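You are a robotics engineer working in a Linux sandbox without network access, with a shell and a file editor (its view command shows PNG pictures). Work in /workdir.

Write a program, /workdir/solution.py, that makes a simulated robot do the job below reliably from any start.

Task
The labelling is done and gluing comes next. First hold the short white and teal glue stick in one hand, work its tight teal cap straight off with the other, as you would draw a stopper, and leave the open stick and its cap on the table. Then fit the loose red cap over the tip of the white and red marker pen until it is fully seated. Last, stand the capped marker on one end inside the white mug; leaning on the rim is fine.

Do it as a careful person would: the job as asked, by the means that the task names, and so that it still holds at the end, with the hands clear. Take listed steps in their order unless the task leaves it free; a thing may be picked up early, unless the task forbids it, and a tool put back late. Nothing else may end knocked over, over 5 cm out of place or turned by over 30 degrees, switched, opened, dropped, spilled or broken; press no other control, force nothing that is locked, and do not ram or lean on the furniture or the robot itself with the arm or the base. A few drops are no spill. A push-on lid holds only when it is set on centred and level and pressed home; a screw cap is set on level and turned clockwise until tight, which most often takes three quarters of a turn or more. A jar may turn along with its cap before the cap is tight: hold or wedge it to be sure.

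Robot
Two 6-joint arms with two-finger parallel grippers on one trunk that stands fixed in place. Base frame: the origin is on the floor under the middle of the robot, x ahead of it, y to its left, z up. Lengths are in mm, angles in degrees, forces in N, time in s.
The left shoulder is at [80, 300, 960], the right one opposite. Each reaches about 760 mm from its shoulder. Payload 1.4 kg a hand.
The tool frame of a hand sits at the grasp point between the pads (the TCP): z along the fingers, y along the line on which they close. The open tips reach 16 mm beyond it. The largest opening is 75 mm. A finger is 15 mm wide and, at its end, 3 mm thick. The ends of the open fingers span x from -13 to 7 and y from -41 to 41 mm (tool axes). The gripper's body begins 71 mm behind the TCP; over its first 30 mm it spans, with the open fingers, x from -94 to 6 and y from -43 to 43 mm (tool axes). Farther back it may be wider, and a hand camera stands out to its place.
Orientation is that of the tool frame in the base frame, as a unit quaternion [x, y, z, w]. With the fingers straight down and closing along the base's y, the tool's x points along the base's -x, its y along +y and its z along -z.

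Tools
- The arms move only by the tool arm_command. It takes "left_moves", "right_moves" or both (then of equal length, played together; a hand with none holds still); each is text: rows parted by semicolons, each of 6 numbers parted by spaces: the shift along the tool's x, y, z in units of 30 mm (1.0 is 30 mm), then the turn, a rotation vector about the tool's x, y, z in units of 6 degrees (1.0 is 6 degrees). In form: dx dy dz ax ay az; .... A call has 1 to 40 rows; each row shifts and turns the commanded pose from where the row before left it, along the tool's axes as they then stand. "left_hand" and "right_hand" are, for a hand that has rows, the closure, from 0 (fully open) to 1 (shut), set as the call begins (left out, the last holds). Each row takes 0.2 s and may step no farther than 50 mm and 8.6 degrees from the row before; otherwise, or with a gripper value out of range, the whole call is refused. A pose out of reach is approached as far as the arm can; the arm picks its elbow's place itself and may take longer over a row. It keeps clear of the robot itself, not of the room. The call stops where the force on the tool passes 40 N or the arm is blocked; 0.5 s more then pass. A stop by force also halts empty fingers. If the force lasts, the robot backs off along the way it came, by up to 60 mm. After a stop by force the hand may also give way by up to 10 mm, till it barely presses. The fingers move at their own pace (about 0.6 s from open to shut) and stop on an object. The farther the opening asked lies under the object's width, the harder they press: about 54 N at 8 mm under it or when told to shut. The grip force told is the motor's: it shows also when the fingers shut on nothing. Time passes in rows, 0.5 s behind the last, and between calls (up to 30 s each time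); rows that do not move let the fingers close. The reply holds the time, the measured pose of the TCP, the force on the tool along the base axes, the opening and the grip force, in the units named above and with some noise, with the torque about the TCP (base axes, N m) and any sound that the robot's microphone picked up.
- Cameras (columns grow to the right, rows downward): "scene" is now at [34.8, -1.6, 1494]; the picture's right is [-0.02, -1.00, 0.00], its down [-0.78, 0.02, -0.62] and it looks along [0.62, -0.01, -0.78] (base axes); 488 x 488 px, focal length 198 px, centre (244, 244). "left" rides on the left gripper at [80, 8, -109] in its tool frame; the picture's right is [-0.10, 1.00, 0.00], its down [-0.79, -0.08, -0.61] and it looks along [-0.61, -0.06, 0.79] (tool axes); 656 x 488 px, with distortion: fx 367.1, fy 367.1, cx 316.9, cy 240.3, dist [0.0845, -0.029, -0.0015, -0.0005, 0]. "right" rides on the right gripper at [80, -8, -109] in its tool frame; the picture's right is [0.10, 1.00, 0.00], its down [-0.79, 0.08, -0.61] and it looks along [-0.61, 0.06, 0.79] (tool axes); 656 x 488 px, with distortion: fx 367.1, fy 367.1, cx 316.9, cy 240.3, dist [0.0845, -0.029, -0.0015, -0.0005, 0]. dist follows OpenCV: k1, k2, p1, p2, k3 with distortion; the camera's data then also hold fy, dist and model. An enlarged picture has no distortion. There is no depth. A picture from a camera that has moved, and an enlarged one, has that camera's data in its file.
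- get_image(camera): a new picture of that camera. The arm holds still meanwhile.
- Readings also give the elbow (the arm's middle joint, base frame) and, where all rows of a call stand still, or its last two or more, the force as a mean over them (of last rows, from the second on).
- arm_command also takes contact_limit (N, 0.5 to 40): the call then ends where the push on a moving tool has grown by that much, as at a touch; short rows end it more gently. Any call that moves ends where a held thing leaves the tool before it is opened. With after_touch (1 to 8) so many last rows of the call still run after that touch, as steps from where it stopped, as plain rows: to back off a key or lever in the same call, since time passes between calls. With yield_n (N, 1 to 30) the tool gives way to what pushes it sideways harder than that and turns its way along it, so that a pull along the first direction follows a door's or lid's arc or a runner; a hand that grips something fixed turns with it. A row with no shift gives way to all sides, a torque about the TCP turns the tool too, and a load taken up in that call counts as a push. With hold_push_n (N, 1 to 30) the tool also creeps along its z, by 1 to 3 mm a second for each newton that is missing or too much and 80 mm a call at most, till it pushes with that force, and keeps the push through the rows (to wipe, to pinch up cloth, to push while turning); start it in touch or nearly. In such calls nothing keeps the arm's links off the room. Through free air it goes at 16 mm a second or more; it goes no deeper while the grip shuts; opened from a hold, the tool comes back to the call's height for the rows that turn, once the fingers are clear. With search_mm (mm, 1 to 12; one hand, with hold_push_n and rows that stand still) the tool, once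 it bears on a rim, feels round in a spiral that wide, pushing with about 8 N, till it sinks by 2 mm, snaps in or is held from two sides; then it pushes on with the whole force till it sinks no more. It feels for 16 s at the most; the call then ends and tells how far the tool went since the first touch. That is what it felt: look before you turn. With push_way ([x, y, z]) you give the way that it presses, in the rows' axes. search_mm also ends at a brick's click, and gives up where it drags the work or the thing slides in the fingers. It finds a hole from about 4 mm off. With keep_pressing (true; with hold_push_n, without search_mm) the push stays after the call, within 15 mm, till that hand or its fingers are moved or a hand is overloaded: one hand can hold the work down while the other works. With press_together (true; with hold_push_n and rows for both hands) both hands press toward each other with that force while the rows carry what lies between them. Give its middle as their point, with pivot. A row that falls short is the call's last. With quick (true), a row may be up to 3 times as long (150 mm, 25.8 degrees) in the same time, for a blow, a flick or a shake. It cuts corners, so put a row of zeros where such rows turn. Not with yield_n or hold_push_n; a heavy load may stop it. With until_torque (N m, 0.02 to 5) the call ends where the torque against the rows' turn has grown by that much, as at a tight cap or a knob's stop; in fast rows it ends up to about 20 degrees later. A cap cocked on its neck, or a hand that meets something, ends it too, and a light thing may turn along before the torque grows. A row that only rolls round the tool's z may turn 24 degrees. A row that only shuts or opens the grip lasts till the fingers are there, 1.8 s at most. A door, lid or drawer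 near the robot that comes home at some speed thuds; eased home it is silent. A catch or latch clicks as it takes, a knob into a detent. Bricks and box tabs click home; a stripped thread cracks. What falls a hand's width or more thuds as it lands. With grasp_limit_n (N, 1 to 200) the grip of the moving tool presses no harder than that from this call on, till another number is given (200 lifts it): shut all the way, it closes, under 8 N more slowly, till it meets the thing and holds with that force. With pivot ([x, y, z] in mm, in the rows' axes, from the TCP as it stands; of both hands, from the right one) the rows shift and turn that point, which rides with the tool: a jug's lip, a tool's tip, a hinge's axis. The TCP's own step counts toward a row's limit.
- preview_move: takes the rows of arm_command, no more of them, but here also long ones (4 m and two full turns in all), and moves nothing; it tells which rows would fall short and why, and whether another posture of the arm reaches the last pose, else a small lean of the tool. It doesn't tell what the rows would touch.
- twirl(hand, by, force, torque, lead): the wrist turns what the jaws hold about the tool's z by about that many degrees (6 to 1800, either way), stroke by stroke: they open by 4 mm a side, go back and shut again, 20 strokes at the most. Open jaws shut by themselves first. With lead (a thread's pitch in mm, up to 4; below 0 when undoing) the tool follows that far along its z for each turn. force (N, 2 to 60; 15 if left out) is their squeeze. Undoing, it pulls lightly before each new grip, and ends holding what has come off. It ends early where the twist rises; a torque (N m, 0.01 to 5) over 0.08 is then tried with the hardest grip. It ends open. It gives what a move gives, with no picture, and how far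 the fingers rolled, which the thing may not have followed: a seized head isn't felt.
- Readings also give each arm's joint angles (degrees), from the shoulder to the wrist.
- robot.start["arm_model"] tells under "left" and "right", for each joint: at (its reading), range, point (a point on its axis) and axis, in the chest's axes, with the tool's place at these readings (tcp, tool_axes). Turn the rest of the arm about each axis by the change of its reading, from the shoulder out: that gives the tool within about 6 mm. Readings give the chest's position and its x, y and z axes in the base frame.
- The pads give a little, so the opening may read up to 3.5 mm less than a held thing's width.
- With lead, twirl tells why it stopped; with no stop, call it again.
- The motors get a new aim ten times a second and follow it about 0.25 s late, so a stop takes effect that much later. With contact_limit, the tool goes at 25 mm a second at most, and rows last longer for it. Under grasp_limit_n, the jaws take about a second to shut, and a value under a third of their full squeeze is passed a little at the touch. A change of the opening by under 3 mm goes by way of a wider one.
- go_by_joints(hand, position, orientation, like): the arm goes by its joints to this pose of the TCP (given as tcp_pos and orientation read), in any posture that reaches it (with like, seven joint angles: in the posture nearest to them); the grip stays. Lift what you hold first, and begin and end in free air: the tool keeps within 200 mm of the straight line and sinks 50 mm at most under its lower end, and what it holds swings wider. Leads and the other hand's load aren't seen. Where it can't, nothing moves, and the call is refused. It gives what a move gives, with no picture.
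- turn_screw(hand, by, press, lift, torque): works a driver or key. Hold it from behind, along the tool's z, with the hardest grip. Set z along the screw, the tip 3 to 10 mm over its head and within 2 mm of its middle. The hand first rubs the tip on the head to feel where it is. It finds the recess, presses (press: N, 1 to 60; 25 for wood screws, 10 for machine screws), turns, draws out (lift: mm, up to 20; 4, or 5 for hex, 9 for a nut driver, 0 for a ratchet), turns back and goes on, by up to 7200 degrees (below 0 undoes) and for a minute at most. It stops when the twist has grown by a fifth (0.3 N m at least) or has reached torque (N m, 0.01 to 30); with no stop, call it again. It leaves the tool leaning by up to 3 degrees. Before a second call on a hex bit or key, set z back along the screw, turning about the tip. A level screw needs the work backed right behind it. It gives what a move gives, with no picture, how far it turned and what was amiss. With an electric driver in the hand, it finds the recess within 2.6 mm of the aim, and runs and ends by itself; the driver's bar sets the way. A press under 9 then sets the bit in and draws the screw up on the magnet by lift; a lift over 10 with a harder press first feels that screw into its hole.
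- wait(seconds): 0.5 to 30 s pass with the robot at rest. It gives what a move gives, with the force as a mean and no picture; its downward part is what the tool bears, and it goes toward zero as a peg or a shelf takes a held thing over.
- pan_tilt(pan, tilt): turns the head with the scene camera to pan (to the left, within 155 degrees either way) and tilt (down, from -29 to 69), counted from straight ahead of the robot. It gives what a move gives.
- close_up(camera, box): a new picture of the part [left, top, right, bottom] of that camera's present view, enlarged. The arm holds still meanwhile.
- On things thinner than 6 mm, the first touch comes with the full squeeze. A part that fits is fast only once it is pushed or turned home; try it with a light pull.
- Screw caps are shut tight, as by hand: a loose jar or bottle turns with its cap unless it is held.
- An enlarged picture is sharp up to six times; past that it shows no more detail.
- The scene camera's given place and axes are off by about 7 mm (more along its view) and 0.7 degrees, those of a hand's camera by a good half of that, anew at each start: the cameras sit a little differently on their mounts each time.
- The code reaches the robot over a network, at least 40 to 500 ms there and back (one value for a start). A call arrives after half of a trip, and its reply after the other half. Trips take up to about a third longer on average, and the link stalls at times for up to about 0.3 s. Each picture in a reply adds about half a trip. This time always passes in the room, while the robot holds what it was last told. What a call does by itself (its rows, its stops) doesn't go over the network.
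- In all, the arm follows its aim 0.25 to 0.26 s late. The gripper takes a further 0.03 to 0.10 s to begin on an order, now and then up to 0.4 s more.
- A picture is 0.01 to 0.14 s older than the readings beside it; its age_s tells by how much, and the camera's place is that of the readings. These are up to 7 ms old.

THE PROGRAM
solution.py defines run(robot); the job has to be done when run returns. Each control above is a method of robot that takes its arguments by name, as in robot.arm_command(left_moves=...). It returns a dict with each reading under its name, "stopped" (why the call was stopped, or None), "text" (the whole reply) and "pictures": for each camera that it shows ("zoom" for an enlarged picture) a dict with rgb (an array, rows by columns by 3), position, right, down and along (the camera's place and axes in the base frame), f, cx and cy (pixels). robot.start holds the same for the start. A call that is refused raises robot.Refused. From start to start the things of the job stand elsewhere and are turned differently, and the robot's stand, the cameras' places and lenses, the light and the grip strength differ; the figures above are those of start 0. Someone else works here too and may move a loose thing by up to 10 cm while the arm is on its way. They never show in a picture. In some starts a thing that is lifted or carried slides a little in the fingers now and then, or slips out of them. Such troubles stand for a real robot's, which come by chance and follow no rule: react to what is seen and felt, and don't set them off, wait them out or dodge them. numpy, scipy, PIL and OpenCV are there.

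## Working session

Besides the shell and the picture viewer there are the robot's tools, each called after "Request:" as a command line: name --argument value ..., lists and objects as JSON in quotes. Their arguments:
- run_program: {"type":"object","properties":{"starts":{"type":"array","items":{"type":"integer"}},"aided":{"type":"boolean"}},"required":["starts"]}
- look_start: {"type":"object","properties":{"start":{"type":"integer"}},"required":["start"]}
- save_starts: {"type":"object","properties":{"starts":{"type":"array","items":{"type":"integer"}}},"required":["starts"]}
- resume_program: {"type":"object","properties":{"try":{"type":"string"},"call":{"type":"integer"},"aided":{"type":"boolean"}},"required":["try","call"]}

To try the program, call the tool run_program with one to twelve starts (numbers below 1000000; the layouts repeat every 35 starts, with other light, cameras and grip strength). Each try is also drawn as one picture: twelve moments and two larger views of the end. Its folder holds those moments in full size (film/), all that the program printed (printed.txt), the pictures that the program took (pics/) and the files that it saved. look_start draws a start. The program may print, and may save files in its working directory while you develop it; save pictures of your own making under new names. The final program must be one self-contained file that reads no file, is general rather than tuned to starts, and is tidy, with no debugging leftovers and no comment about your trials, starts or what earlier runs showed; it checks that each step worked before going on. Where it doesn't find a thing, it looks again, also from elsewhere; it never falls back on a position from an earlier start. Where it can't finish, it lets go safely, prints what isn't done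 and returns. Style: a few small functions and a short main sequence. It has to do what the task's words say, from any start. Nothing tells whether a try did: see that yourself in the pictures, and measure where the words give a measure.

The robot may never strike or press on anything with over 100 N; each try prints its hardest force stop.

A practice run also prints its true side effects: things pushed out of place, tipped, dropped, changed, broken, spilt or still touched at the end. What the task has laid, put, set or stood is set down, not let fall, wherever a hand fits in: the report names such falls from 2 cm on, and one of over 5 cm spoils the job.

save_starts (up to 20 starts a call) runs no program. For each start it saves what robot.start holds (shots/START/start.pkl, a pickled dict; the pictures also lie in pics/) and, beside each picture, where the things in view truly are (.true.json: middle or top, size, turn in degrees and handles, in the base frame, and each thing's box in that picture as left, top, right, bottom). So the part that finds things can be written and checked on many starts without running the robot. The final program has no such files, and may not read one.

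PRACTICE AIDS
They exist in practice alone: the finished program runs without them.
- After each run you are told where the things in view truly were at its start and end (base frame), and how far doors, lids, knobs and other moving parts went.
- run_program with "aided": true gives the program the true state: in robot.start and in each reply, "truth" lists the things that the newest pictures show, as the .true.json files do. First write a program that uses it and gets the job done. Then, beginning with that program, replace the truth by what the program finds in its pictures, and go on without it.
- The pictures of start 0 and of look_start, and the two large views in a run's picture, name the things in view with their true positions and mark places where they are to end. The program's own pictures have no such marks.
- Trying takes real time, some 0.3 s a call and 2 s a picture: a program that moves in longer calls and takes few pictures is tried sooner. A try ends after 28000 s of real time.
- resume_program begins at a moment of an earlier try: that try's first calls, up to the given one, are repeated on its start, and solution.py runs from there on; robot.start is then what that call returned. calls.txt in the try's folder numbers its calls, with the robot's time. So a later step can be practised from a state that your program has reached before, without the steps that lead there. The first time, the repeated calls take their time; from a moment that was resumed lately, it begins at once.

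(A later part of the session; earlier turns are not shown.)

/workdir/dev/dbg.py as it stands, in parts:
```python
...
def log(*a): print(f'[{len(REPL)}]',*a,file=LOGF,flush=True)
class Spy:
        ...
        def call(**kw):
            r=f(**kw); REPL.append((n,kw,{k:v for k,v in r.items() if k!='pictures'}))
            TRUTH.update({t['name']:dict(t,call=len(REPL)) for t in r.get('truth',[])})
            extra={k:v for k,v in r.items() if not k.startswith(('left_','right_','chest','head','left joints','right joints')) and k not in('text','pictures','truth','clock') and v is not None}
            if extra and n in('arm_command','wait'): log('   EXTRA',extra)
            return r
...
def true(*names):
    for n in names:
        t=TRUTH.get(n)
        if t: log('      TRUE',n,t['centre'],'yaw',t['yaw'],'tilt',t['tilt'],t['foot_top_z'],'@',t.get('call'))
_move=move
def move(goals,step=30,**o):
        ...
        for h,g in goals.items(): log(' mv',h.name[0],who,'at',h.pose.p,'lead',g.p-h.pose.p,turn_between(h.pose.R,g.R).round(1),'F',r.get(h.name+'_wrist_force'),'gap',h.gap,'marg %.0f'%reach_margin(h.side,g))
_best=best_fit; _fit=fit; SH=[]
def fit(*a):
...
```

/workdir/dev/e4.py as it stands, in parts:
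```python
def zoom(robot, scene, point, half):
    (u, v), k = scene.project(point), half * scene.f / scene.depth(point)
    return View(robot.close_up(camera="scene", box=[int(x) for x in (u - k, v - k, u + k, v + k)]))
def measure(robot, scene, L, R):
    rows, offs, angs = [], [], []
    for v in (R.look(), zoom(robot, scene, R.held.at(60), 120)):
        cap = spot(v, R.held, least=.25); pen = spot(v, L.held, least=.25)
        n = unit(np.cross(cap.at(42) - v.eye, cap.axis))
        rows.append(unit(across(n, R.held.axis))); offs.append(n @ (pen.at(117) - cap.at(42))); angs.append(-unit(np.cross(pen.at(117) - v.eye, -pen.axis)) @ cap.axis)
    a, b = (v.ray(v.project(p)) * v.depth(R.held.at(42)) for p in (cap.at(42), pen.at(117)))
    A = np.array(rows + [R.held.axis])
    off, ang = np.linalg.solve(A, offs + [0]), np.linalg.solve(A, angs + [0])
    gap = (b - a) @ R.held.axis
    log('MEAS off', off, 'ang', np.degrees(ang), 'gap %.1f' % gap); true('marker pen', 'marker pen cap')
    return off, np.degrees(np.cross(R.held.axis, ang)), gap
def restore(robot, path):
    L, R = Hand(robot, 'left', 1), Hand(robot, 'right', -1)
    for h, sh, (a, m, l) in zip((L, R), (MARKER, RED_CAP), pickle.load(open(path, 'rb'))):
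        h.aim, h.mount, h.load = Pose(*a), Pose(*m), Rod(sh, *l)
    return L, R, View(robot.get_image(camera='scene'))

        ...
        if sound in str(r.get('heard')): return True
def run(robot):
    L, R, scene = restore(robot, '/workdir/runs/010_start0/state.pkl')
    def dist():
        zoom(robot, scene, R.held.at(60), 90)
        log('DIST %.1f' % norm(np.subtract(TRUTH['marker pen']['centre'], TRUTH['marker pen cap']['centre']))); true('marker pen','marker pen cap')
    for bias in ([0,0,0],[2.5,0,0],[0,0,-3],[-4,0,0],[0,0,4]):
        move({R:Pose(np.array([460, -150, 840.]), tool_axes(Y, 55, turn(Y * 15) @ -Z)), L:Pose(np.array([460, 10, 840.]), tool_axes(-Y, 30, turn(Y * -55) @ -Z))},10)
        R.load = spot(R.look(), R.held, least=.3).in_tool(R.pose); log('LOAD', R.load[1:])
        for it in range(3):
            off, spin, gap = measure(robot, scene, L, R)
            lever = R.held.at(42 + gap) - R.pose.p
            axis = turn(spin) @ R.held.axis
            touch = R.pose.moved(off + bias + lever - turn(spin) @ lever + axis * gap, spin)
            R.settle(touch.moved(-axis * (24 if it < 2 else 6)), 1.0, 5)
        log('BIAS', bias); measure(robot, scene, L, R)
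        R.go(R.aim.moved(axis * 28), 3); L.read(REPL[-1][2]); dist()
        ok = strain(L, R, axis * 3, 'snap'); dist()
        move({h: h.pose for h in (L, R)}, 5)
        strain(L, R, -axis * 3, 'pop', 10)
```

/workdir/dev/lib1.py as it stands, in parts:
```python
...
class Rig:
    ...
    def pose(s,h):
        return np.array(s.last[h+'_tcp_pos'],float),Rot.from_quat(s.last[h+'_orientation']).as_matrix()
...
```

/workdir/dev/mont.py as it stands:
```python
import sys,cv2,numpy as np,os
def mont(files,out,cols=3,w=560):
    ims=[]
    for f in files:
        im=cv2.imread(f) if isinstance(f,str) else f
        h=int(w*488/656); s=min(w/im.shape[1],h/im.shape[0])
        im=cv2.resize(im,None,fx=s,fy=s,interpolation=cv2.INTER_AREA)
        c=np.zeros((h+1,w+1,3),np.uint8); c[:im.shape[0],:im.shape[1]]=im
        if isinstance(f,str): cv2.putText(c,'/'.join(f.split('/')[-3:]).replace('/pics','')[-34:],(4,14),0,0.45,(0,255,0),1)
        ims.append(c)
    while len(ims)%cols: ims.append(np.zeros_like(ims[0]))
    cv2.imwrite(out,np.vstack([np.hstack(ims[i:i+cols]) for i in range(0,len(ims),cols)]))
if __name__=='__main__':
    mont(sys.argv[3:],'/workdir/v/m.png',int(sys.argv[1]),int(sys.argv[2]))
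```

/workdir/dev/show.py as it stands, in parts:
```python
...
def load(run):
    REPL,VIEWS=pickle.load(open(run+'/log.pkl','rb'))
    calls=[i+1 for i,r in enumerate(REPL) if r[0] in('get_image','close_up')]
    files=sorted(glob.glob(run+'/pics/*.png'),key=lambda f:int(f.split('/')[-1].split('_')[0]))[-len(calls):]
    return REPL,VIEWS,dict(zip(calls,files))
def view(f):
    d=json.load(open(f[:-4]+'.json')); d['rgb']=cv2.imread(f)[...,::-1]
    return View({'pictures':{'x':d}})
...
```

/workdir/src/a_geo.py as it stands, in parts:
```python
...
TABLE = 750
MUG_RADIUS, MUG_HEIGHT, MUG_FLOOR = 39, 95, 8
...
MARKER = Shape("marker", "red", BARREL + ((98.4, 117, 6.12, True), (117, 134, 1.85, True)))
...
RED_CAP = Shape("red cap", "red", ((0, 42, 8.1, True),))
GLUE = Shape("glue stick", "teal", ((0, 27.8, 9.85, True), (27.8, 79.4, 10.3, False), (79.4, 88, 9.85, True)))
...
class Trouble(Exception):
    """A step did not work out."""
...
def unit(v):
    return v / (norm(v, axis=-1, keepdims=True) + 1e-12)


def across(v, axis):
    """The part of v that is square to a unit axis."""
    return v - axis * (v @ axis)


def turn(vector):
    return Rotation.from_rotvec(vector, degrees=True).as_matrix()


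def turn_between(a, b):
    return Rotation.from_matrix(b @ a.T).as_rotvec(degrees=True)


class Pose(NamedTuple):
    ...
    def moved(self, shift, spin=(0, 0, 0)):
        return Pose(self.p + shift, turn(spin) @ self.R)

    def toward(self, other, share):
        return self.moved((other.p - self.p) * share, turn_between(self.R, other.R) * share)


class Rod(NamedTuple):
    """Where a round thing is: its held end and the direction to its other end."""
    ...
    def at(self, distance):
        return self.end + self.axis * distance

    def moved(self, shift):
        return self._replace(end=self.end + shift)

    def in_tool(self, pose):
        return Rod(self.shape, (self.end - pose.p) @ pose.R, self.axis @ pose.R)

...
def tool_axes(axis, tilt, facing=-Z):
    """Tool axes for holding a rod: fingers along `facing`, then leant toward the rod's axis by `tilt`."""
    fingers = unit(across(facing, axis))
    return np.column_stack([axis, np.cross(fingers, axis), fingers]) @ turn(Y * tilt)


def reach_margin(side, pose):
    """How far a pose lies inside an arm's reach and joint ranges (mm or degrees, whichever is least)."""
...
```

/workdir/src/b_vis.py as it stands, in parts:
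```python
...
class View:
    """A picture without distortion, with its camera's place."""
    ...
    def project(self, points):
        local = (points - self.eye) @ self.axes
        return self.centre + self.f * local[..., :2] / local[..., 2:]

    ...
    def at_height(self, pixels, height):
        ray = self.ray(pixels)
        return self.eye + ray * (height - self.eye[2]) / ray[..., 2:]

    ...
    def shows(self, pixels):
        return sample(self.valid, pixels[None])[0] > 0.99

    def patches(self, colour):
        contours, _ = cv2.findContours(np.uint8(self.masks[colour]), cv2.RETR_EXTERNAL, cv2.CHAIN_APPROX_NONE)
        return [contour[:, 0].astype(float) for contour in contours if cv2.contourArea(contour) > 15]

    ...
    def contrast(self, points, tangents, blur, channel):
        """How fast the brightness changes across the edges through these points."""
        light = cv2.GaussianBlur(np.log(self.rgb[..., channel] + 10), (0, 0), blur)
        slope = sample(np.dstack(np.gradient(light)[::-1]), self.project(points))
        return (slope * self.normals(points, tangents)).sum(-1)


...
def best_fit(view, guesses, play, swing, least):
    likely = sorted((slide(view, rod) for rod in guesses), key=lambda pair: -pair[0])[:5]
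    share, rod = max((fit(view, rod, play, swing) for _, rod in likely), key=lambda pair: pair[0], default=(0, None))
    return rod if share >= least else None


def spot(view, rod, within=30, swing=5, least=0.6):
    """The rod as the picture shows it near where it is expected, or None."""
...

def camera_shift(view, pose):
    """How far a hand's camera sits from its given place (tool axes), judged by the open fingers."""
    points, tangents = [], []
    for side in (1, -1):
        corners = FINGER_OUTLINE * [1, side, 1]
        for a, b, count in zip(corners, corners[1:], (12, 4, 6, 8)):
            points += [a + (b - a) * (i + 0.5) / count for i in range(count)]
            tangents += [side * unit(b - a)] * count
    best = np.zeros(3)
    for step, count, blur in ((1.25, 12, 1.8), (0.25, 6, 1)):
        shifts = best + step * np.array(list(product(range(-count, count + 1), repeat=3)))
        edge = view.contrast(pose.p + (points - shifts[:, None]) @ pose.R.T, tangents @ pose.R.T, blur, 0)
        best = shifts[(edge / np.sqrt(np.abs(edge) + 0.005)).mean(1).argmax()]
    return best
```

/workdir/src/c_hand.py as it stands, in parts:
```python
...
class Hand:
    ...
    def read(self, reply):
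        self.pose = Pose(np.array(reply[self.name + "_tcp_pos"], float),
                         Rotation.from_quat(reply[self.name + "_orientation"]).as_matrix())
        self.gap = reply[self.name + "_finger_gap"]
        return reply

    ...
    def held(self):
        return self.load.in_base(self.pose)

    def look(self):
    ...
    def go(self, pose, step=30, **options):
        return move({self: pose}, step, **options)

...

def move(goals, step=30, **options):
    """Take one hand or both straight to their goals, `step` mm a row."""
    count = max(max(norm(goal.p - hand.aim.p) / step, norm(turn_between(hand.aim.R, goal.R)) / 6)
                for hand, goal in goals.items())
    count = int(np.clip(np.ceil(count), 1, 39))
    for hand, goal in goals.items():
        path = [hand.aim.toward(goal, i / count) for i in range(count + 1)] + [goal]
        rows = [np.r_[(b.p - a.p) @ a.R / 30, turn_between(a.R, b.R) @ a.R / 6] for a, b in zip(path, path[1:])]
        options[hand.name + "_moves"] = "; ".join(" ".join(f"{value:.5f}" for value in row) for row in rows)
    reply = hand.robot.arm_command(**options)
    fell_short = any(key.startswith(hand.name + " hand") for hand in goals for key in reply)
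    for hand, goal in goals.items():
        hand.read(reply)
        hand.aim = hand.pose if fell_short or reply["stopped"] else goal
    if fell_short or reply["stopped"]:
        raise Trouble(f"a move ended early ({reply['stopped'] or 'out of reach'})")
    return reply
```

View /workdir/v/m.png

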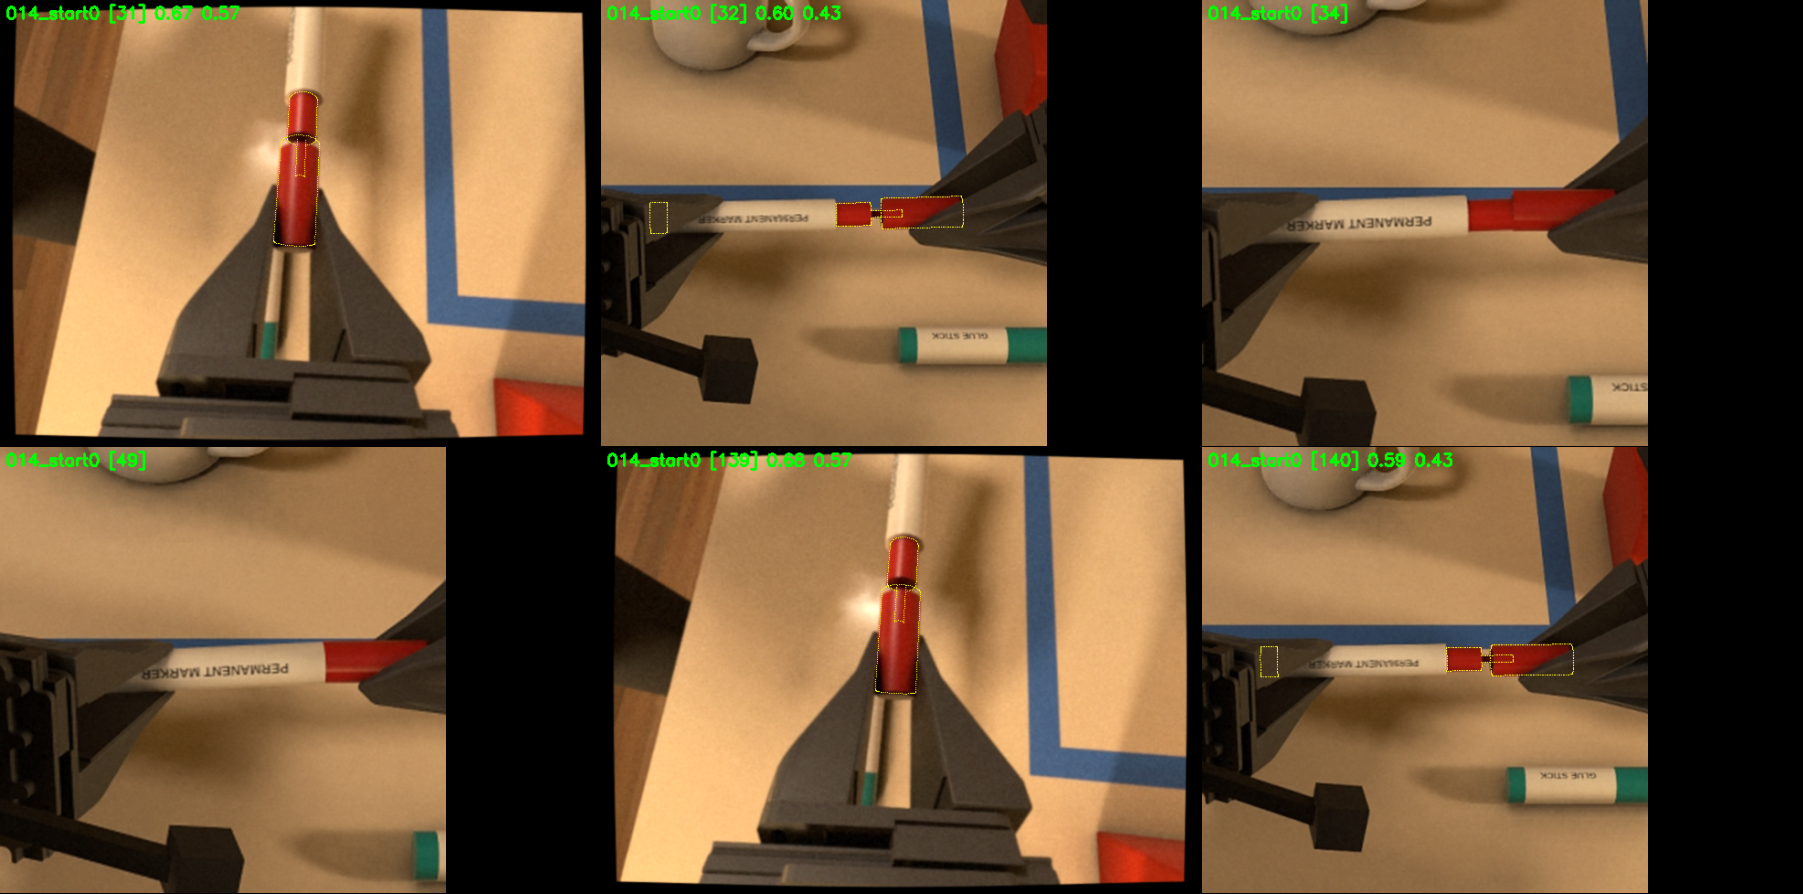

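```bash
cd /workdir && python3 - <<'EOF'
s=open('src/c_hand.py').read()
s=s[:s.index('def move(')]+'''def play(paths, **options):
    """Run one hand or both through lists of poses, in one call."""
    for hand, path in paths.items():
        rows = [np.r_[(b.p - a.p) @ a.R / 30, turn_between(a.R, b.R) @ a.R / 6]
                for a, b in zip([hand.aim] + path, path + path[-1:])]
        options[hand.name + "_moves"] = "; ".join(" ".join(f"{value:.5f}" for value in row) for row in rows)
    reply = hand.robot.arm_command(**options)
    fell_short = any(key.startswith(hand.name + " hand") for hand in paths for key in reply)
    for hand, path in paths.items():
        hand.read(reply)
        hand.aim = hand.pose if fell_short or reply["stopped"] else path[-1]
    if fell_short or reply["stopped"]:
        raise Trouble(f"a move ended early ({reply['stopped'] or 'out of reach'})")
    return reply


def move(goals, step=30, **options):
    """Take one hand or both straight to their goals, `step` mm a row."""
    count = max(max(norm(goal.p - hand.aim.p) / step, norm(turn_between(hand.aim.R, goal.R)) / 6)
                for hand, goal in goals.items())
    count = int(np.clip(np.ceil(count), 1, 39))
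    return play({hand: [hand.aim.toward(goal, (i + 1) / count) for i in range(count)]
                 for hand, goal in goals.items()}, **options)


'''
open('src/c_hand.py','w').write(s)
s=open('dev/dbg.py').read()
a=s.index('_move=move'); b=s.index('_best=best_fit')
s=s[:a]+'''_play=play
def play(paths,**o):
    try: return _play(paths,**o)
    finally:
        r=REPL[-1][2]; who='<'.join([f.name for f in traceback.extract_stack()[-2:-8:-1] if f.name not in('go','move','run','wrapper','<module>') and f.name[0]!='_'][:3])
        for h,g in paths.items():
            g=g[-1]; log(' mv',h.name[0],who,'at',h.pose.p.round(1).tolist(),'lead',(g.p-h.pose.p).round(1).tolist(),turn_between(h.pose.R,g.R).round(1).tolist(),'F',r.get(h.name+'_wrist_force'),'gap',h.gap,'marg %.0f'%reach_margin(h.side,g))
'''+s[b:]
open('dev/dbg.py','w').write(s)
s=open('dev/e2.py').read()
s=s[:s.index('def run(')].replace("; true('marker pen', 'marker pen cap')","")+'''
def wiggle(hand, goal, axis, radii):
    a = unit(across(Z, axis))
    play({hand: [goal.moved(turn(axis * 60 * i) @ a * r) for i, r in enumerate(radii)]})
def strain(start, way, sound, steps=14):
    for i in range(steps):
        drift = across(sum(h.pose.p - start[h].p for h in start) / 2, unit(way))
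        r = move({h: h.aim.moved(-h.side * way - drift, 1.3*turn_between(h.pose.R, start[h].R)) for h in start}, 3)
        if sound in str(r.get('heard')): break
    log('STRAIN', i, r.get('heard'), r['left_wrist_force'], r['right_wrist_force'], [(h.aim.p-h.pose.p).round(1) for h in start])
def run(robot):
    L, R, scene = restore(robot, '/workdir/runs/010_start0/state.pkl')
    def dist():
        zoom(robot, scene, R.held.at(60), 90); a, b = TRUTH['marker pen'], TRUTH['marker pen cap']
        log('DIST %.1f' % norm(np.subtract(a['centre'], b['centre'])), 'kink', (a['yaw']-b['yaw'])%360-180, a['tilt']+b['tilt']-180, 'tcp dist %.1f' % norm(L.pose.p-R.pose.p))
    for bias in ([0,0,0],[2,0,0],[0,0,-2]):
        move({R:Pose(np.array([460, -135, 840.]), tool_axes(Y, 50, turn(Y * 15) @ -Z)), L:Pose(np.array([460, 10, 840.]), tool_axes(-Y, 30, turn(Y * -55) @ -Z))},10)
        R.load = spot(R.look(), R.held, least=.3).in_tool(R.pose)
        wiggle(R, R.aim, Y, np.linspace(8, 0, 30))
        for it in range(2):
            off, spin, gap = measure(robot, scene, L, R)
            lever = R.held.at(42 + gap) - R.pose.p
            axis = turn(spin) @ R.held.axis
            touch = R.aim.moved(off + bias + lever - turn(spin) @ lever + axis * gap, spin)
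            goal = touch.moved(-axis * (24 if it < 1 else 7))
            R.go(goal, 4); wiggle(R, goal, axis, np.linspace(8, 0, 30))
        log('BIAS', bias); measure(robot, scene, L, R)
        L.read(REPL[-3][2]); start = {h: h.pose for h in (L, R)}
        goal = touch.moved(axis * 7)
        R.go(goal, 3); L.read(REPL[-1][2]); dist()
        wiggle(R, goal, axis, np.linspace(3, 9, 39)); wiggle(R, goal, axis, np.linspace(9, 0, 39)); L.read(REPL[-1][2]); dist()
        R.go(touch.moved(axis * 22), 3); L.read(REPL[-1][2]); dist()
        strain(start, axis * 3, 'snap', 20); dist()
        move({h: Pose(h.pose.p, start[h].R) for h in (L, R)}, 5)
        strain(start, -axis * 3, 'pop', 14)
'''
open('dev/e4.py','w').write(s)
EOF
cat src/a_geo.py src/b_vis.py src/c_hand.py dev/e4.py dev/dbg.py > solution.py
```

```text
(no output)
```

Request:
resume_program --try "010_start0" --call 48 --aided true

```text
start 0: the program ran to its end; ended at 298 s after 140 calls; force stops 0; side effects: marker is still touched; marker/cap is still touched; picture: runs/015_start0/film.png
truly, at the start (base frame, mm): glue stick middle [430.0, -141.0, 760.0], turned 0.0 degrees; marker pen middle [431.0, 3.0, 758.0], turned 0.0 degrees; mug middle [667.0, -6.0, 797.0], turned -126.0 degrees; rechargeable cell middle [579.0, 310.0, 760.0], turned -90.0 degrees; rechargeable cell middle [613.0, 310.0, 760.0], turned 90.0 degrees; left robot wheel middle [570.0, -594.0, 779.0], turned to -0.0 degrees (shut 0.0, open 360.0); cell tray middle [630.0, 310.0, 755.0], turned -90.0 degrees; glue stick cap middle [430.0, -174.0, 760.0], turned 0.0 degrees; rechargeable cell middle [647.0, 310.0, 760.0], turned -90.0 degrees; wheeled robot middle [590.0, -647.0, 814.0],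 turned -140.0 degrees
truly, at the end (base frame, mm): glue stick middle [430.0, -141.0, 760.0], turned 0.0 degrees; marker pen middle [470.0, -11.0, 843.0], turned 4.0 degrees; mug middle [667.0, -6.0, 797.0], turned -126.0 degrees; marker pen cap middle [475.0, -102.0, 840.0], turned -178.0 degrees; glue stick cap middle [430.0, -174.0, 760.0], turned 0.0 degrees; obstacle block middle [610.0, -202.0, 795.0], turned 0.0 degrees; blue usb stick middle [748.0, -186.0, 754.0], turned -174.0 degrees; rechargeable cell middle [613.0, 310.0, 760.0], turned 90.0 degrees; cell tray middle [630.0, 310.0, 755.0], turned -90.0 degrees; rechargeable cell middle [647.0, 310.0, 760.0], turned -90.0 degrees; red usb stick middle [808.0, -181.0, 754.0], turned -174.0 degrees; rechargeable cell middle [681.0, 310.0, 760.0], turned 90.0 degrees
truly, parts that move: left robot wheel turns from 0 (shut) to 360 (open) degrees: -0 at the start, -0 to -0 on the way, -0 at the end
```

```bash
cd /workdir && r=$(ls -d runs/* | tail -1); cat $r/trace.txt | cut -c1-170 | grep -v -e "fit " -e "mv . strain" -e "mv l" | sed 's/gap 1[56].*//'
```

```text
[4]  mv r  at [458.1, -132.9, 836.7] lead [1.9, -2.1, 3.3] [-0.4, -0.9, 0.1] F [7.0, 0.1, -2.5] 
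[7]  mv r wiggle at [458.0, -133.4, 839.5] lead [2.0, -1.6, 0.5] [-0.5, -0.3, 0.1] F [-0.8, 0.4, -1.0] 
[10] MEAS off [2.97 0.38 5.38] ang [-0.79  0.04  0.55] gap 26.0
[11]  mv r  at [463.9, -131.5, 849.0] lead [-0.2, -1.2, -4.3] [-0.1, 0.2, 0.1] F [0.3, -0.7, 0.1] 
[12]  mv r wiggle at [462.1, -132.4, 844.5] lead [1.6, -0.3, 0.2] [-0.1, -0.5, 0.1] F [0.0, 0.5, 0.0] 
[15] MEAS off [-1.96 -0.02  0.23] ang [-0.71  0.05  0.95] gap 26.4
[16]  mv r  at [462.6, -116.1, 844.0] lead [-0.6, 2.7, -1.0] [0.2, 0.3, 0.1] F [-0.3, -0.3, 0.2] 
[17]  mv r wiggle at [460.5, -114.1, 841.8] lead [1.5, 0.7, 1.2] [-0.3, -0.1, 0.2] F [-0.1, -0.8, 0.0] 
[17] BIAS [0, 0, 0]
[20] MEAS off [ 0.5 -0.  -0.3] ang [-0.3   0.02  0.59] gap 9.4
[21]  mv r  at [462.5, -103.5, 840.0] lead [-0.9, 4.1, 2.3] [-0.1, -0.0, 0.3] F [1.4, -1.6, -0.9] 
[22] DIST 71.1 kink -1.0 0 tcp dist 113.5
[23]  mv r wiggle at [466.4, -99.1, 843.3] lead [3.0, -0.4, -5.5] [-0.2, -0.7, -0.2] F [-5.7, -0.9, 2.9] 
[24]  mv r wiggle at [460.9, -99.2, 841.3] lead [0.7, -0.2, 1.0] [-0.2, -0.4, 0.1] F [-2.2, 0.0, 1.8] 
[25] DIST 66.0 kink -1.0 0 tcp dist 109.4
[26]  mv r  at [462.1, -87.5, 840.6] lead [-1.0, 3.0, 0.9] [-0.1, -0.2, 0.0] F [1.6, -1.3, 0.0] 
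[27] DIST 56.0 kink -1.0 0 tcp dist 98.6
[38]    EXTRA {'heard': 'snap'}
[38] STRAIN 10 snap [-1.1, 9.8, 2.1] [1.0, -9.9, -1.8] [array([-12.5, -31.8,  19.8]), array([-14.5,  29.1,  18.7])]
[39] DIST 52.0 kink -1.0 0 tcp dist 89.5
[40]  mv r  at [461.2, -83.3, 837.2] lead [-0.5, 3.1, 1.0] [0.7, -0.1, 0.3] F [-5.9, -0.2, 0.7] 
[51]    EXTRA {'heard': 'pop'}
[51] STRAIN 10 pop [0.5, -1.5, 1.7] [-0.9, 1.1, -0.9] [array([-2.1,  4.3, -4.7]), array([-0.8,  0.3, -2.3])]
[52]  mv r  at [461.0, -134.3, 838.1] lead [-1.0, -0.7, 1.9] [0.2, -0.1, 0.0] F [2.5, 0.3, -0.7] 
[55]  mv r wiggle at [459.5, -134.2, 838.3] lead [0.5, -0.8, 1.7] [0.1, -0.1, -0.1] F [0.0, 0.1, 0.6] 
[58] MEAS off [3.5  0.26 3.38] ang [-2.62  0.21  4.14] gap 29.9
[59]  mv r  at [468.6, -129.4, 839.8] lead [-0.7, 0.3, -0.8] [0.4, 0.4, -0.1] F [-3.4, -0.1, 0.6] 
[60]  mv r wiggle at [466.5, -129.1, 835.2] lead [1.4, 0.0, 3.8] [0.3, -0.4, -0.3] F [0.0, 0.0, -1.3] 
[63] MEAS off [-1.82 -0.13  1.86] ang [ 0.45  0.03 -0.69] gap 25.6
[64]  mv r  at [466.6, -117.3, 833.1] lead [0.0, 6.7, 8.4] [0.2, -0.8, 0.3] F [4.6, -4.0, -1.6] 
[65]  mv r wiggle at [465.7, -111.5, 839.8] lead [0.9, 0.9, 1.7] [-0.1, -0.3, -0.1] F [0.3, -0.4, 0.2] 
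[65] BIAS [2, 0, 0]
[68] MEAS off [-0.3  -0.01 -0.86] ang [-1.17 -0.06  0.53] gap 9.2
[69]  mv r  at [466.0, -101.0, 836.1] lead [-0.1, 4.4, 5.4] [0.2, -0.5, 0.1] F [2.9, -2.5, -1.1] 
[70] DIST 71.2 kink -1.0 2 tcp dist 112.8
[71]  mv r wiggle at [470.4, -95.7, 841.3] lead [3.2, -0.5, -4.3] [-0.3, -0.5, -0.3] F [-5.4, 0.4, 1.9] 
[72]  mv r wiggle at [465.2, -95.9, 840.1] lead [0.7, -0.7, 1.4] [-0.1, -0.2, -0.2] F [0.5, -0.2, -0.9] 
[73] DIST 63.1 kink -2.0 2 tcp dist 106.4
[74]  mv r  at [465.2, -83.6, 838.3] lead [-0.2, 2.0, 3.1] [-0.3, -0.4, -0.1] F [4.2, -1.6, -0.3] 
[75] DIST 54.1 kink -2.0 3 tcp dist 95.3
[84]    EXTRA {'heard': 'snap'}
[84] STRAIN 8 snap [-4.7, 9.6, 2.4] [0.4, -7.7, -1.4] [array([-11.2, -27.1,  10.3]), array([-13.7,  24.9,  13.1])]
[85] DIST 52.1 kink 0.0 2 tcp dist 89.8
[86]  mv r  at [466.4, -82.5, 837.1] lead [0.0, 2.4, 1.8] [0.6, 0.1, 0.1] F [0.2, -2.5, 0.6] 
[96]    EXTRA {'heard': 'pop'}
[96] STRAIN 9 pop [1.6, -0.6, -0.2] [-1.7, 0.9, 1.4] [array([-1. ,  3.1, -3.5]), array([-1.8, -2.3, -7.1])]
[97]  mv r  at [460.0, -132.8, 835.6] lead [0.0, -2.2, 4.4] [-0.8, -0.8, -0.3] F [4.2, -0.4, -1.5] 
[100]  mv r wiggle at [458.8, -132.9, 839.1] lead [1.2, -2.1, 0.9] [-0.5, -0.3, -0.2] F [-0.3, 0.0, 0.0] 
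[103] MEAS off [4.58 0.16 2.93] ang [-2.88  0.22  4.94] gap 27.9
[104]  mv r  at [466.9, -129.7, 836.8] lead [0.4, -1.4, -0.8] [0.5, 0.1, -0.2] F [-5.8, 1.5, 1.9] 
[105]  mv r wiggle at [465.9, -130.1, 833.7] lead [1.4, -1.0, 2.3] [0.3, -0.5, -0.4] F [0.4, 0.6, -0.3] 
[108] MEAS off [-0.54 -0.13  4.22] ang [ 0.17 -0.01  0.69] gap 24.3
[109]  mv r  at [465.0, -115.9, 833.0] lead [0.7, 1.9, 5.2] [0.3, -0.6, -0.0] F [3.7, -3.0, -3.1] 
[110]  mv r wiggle at [466.9, -113.9, 838.9] lead [-1.2, -0.1, -0.7] [-0.0, 0.3, -0.0] F [-0.1, 0.1, 0.2] 
[110] BIAS [0, 0, -2]
[113] MEAS off [-2.14 -0.06 -0.89] ang [ 0.07  0.05 -1.08] gap 10.2
[114]  mv r  at [464.8, -102.2, 833.8] lead [0.1, 2.2, 4.9] [0.3, -0.5, 0.2] F [4.4, -2.0, -1.5] 
[115] DIST 70.5 kink -3.0 4 tcp dist 113.3
[116]  mv r wiggle at [469.2, -99.0, 840.2] lead [3.5, -0.5, -6.0] [0.0, -0.5, -0.1] F [-5.6, -0.4, 2.5] 
[117]  mv r wiggle at [463.8, -98.7, 838.0] lead [1.1, -1.3, 0.7] [-0.2, -0.1, 0.1] F [0.6, -0.5, -0.2] 
[118] DIST 66.2 kink -4.0 4 tcp dist 108.9
[119]  mv r  at [464.3, -87.2, 836.0] lead [-0.2, 2.1, 3.3] [-0.0, -0.4, 0.1] F [5.4, -1.2, -1.4] 
[120] DIST 56.2 kink -3.0 5 tcp dist 98.5
[129]    EXTRA {'heard': 'snap'}
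[129] STRAIN 8 snap [-3.6, 9.4, 2.7] [4.1, -8.9, -0.9] [array([ -9.3, -24.7,  10.5]), array([-13.6,  23.5,  14.5])]
[130] DIST 52.2 kink -2.0 3 tcp dist 89.6
[131]  mv r  at [466.2, -85.6, 836.7] lead [-0.4, 2.9, 2.0] [0.7, 0.3, 0.0] F [1.7, -1.6, -0.4] 
[140]    EXTRA {'heard': 'pop'}
[140] STRAIN 8 pop [2.2, -1.3, -0.1] [1.0, -0.6, 1.3] [array([ 0.1,  4.3, -2.8]), array([ 0.8, -2.5, -2.6])]
[140] real 519 s
```

```bash
cd /workdir && python3 - <<'EOF'
s=open('src/b_vis.py').read()
s=s.replace('''def camera_shift(''','''def on_table(view, shape):
    """The thing wherever it lies or stands on the table in this picture, or None."""
    model = Rod(shape, np.zeros(3), X)
    lying = [Rod(shape, Z * model.radius, turn(Z * yaw) @ X) for yaw in np.arange(0, 360, 7.5)]
    standing = [Rod(shape, Z * model.length, -Z)] * (model.length < 50)
    guesses = []
    for patch in view.patches(shape.colour):
        if 12 < norm(np.ptp(view.at_height(patch, TABLE), axis=0)) < 130:
            for rod, (start, stop, _, _) in product(standing + lying, shape.parts[::2]):
                part = rod.at((start + stop) / 2)
                guesses.append(rod.moved(view.at_height(patch.mean(0), TABLE + part[2]) - part))
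    return best_fit(view, guesses, 6, 3, 0.7)


def find_mug(view, near, within):
    """The middle of the mug's rim: a bright ring over two upright sides and a round foot. Or None."""
    angle = np.linspace(0, 2 * np.pi, 36, endpoint=False)
    out = np.c_[np.cos(angle), np.sin(angle), 0 * angle]
    best = np.array([*near[:2], TABLE + MUG_HEIGHT])
    for step, span in ((3.5, within), (0.7, 5)):
        steps = np.arange(-span, span + 0.1, step)
        rims = best + np.array(list(product(steps, steps, [0])))
        rims = rims[view.shows(view.project(rims)), None]
        inner, outer, foot = (view.contrast(rims + out * radius - Z * depth, np.cross(Z, out), 0.7, 2)
                              for radius, depth in ((MUG_RADIUS - 5, 0), (MUG_RADIUS, 0), (MUG_RADIUS - 2, 90)))
        inner, outer, foot = (edge / (np.abs(edge) + 0.02) for edge in (inner, outer, foot))
        score = -inner.mean(1) + outer.mean(1) + 0.5 * np.abs(foot[:, out[:, 0] < 0]).mean(1)
        best = rims[score.argmax(), 0]
    view.score = score.max()
    return best if score.max() > 0.0 else None


def camera_shift(''')
open('src/b_vis.py','w').write(s)
EOF
cat > dev/c5.py <<'EOF'
import pickle,json,time
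exec(open('src/a_geo.py').read()); exec(open('src/b_vis.py').read())
np.set_printoptions(precision=1,suppress=True)
from mont import mont
ims=[]
for s in (0,2,3,7,9,11,12,13,16,24,29,31):
    LOG,P=pickle.load(open(f'runs/008_start{s}/log.pkl','rb'))
    T={t['name']:t for t in json.load(open(f'shots/{s}/pics/000_scene.true.json'))['things']}
    m=np.array(T['marker pen']['centre']); g=T['mug']; a=np.radians(g['yaw']); c=np.array(g['centre'][:2])-19*np.array([np.cos(a),np.sin(a)])
    v=View({'pictures':{0:P[1][1]}}); out=[]; t=time.time()
    for sh,p in ((MARKER,m),(GLUE,m+[-1,-147,2]),(RED_CAP,m+[79,-13,13])):
        r=on_table(v,sh); out.append(None if r is None else f'{r.middle-p}{r.axis}')
    t1=time.time(); k=find_mug(v,[650,50],300); t2=time.time()
    v3=View({'pictures':{0:P[3][1]}}); k3=find_mug(v3,k,100)
    v2=View({'pictures':{0:P[2][1]}}); find_mug(v2,m,120); sc=v.score; find_mug(v,[900,-250],170); b=v.score; find_mug(v,[900,400],150)
    print(s,*out,'mug',k[:2]-c,k3[:2]-c,'%.2f %.2f | false %.2f %.2f %.2f'%(sc,v3.score,v2.score,b,v.score),'%.1f %.1f s'%(t1-t,t2-t1))
    im=np.clip(v3.rgb[...,::-1]*1.4,0,255).astype(np.uint8).copy(); an=np.linspace(0,6.28,40); o=np.c_[np.cos(an),np.sin(an),0*an]
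    for r,d in ((34,0),(39,0),(37,90)):
        for x,y in v3.project(k3+o*r-Z*d): cv2.circle(im,(int(round(x)),int(round(y))),0,(255,0,0),-1)
    ims.append(im[110:370,70:420])
mont(ims,'v/m.png',4,400)
EOF
python3 dev/c5.py
```

```text
0 [ 0.1 -7.5 -1.5][-0. -1.  0.] [-0.5 -7.2 -1.1][-0.  1.  0.] [-1.6 -7.7 -0.6][ 0. -0. -1.] mug [230.3  -9.6] [129.5  31. ] 1.19 0.36 | false 0.54 0.79 0.63 1.6 0.6 s
2 [-10.8  10.2  -1.2][-0. -1.  0.] [-9.9 12.2 -1.8][-0.  1. -0.] [-13.3  11.3  -0.8][ 0.  0. -1.] mug [202.3  13.5] [201.6  11.4] 1.17 0.72 | false 0.57 0.79 0.64 0.9 0.4 s
3 [ 4.2 -7.4  1.2][-0. -1. -0.] [ 3.2 -9.  -0.6][0. 1. 0.] [ 4.7 -8.8 -0.4][ 0.  0. -1.] mug [ 22.9 159.9] [ 34.8 109.5] 0.83 0.44 | false 0.52 0.88 0.86 1.3 0.5 s
7 [7.5 5.8 1. ][-0. -1. -0.] [ 7.4  4.1 -0.3][ 0.  1. -0.] [ 8.6  5.1 -0.5][ 0.  0. -1.] mug [-81.1   1.9] [-81.1   2.6] 0.94 0.98 | false 0.43 0.96 0.89 1.2 0.5 s
9 [-2.5 -0.8 -1.3][-0. -1.  0.] [-2.1  0.5 -1.8][ 0.  1. -0.] [-5.3 -0.7 -0.7][ 0.  0. -1.] mug [244.    9.4] [145.3  31.8] 1.30 0.39 | false 0.66 0.81 0.80 0.8 0.4 s
11 [ 3.2 -6.5  0.4][ 0. -1.  0.] [ 4.8 -7.4 -1.5][-0.  1. -0.] [ 3.3 -6.1 -1. ][ 0. -0. -1.] mug [   8.9 -129. ] [   7.5 -129. ] 1.06 0.87 | false 0.56 0.75 0.72 1.2 0.5 s
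12 [-2.5 15.   2.1][-0. -1. -0.] [-2.4 13.7 -0.9][0. 1. 0.] [-1.9 14.5 -0.3][ 0.  0. -1.] mug [184.2  83.1] [183.5  81. ] 1.19 0.74 | false 0.47 0.75 0.81 1.2 0.4 s
13 [ 1.7  7.  -0.4][-0. -1. -0.] [ 0.9  7.1 -1.1][-0.  1.  0.] [ 0.8  6.8 -0.9][ 0.  0. -1.] mug [  46.1 -192.9] [132.2 -94.2] 0.79 0.59 | false 0.53 0.80 0.65 0.8 0.4 s
16 [ 9.4 12.   0. ][-0. -1. -0.] [ 9.7 11.7 -1. ][-0.  1.  0.] [ 9.3 12.  -0.9][ 0.  0. -1.] mug [ -24.4 -186.9] [  63.1 -105.7] 1.05 0.40 | false 0.54 1.07 0.72 1.4 0.5 s
24 [5.1 2.9 1.5][ 0. -1. -0.] [6.5 1.2 1.4][-0.  1. -0.] [ 6.7  3.3 -0.8][ 0. -0. -1.] mug [169.4  -3.9] [168.7  -4.6] 1.27 1.13 | false 0.55 0.75 0.72 0.8 0.4 s
29 [-8.8  3.5 -1.3][ 0. -1.  0.] [-6.7  5.3 -2. ][-0.  1.  0.] [-11.2   5.   -1. ][ 0. -0. -1.] mug [165.3   0.7] [163.2   2.1] 1.24 1.20 | false 0.58 0.68 0.67 1.4 0.5 s
31 [16.2  5.2  1.1][ 0. -1. -0.] [15.2  3.7  1. ][0. 1. 0.] [17.4  4.8 -0.2][-0.  0. -1.] mug [183.6 -35.9] [182.9 -38. ] 1.07 1.02 | false 0.58 0.72 0.70 0.7 0.4 s
```

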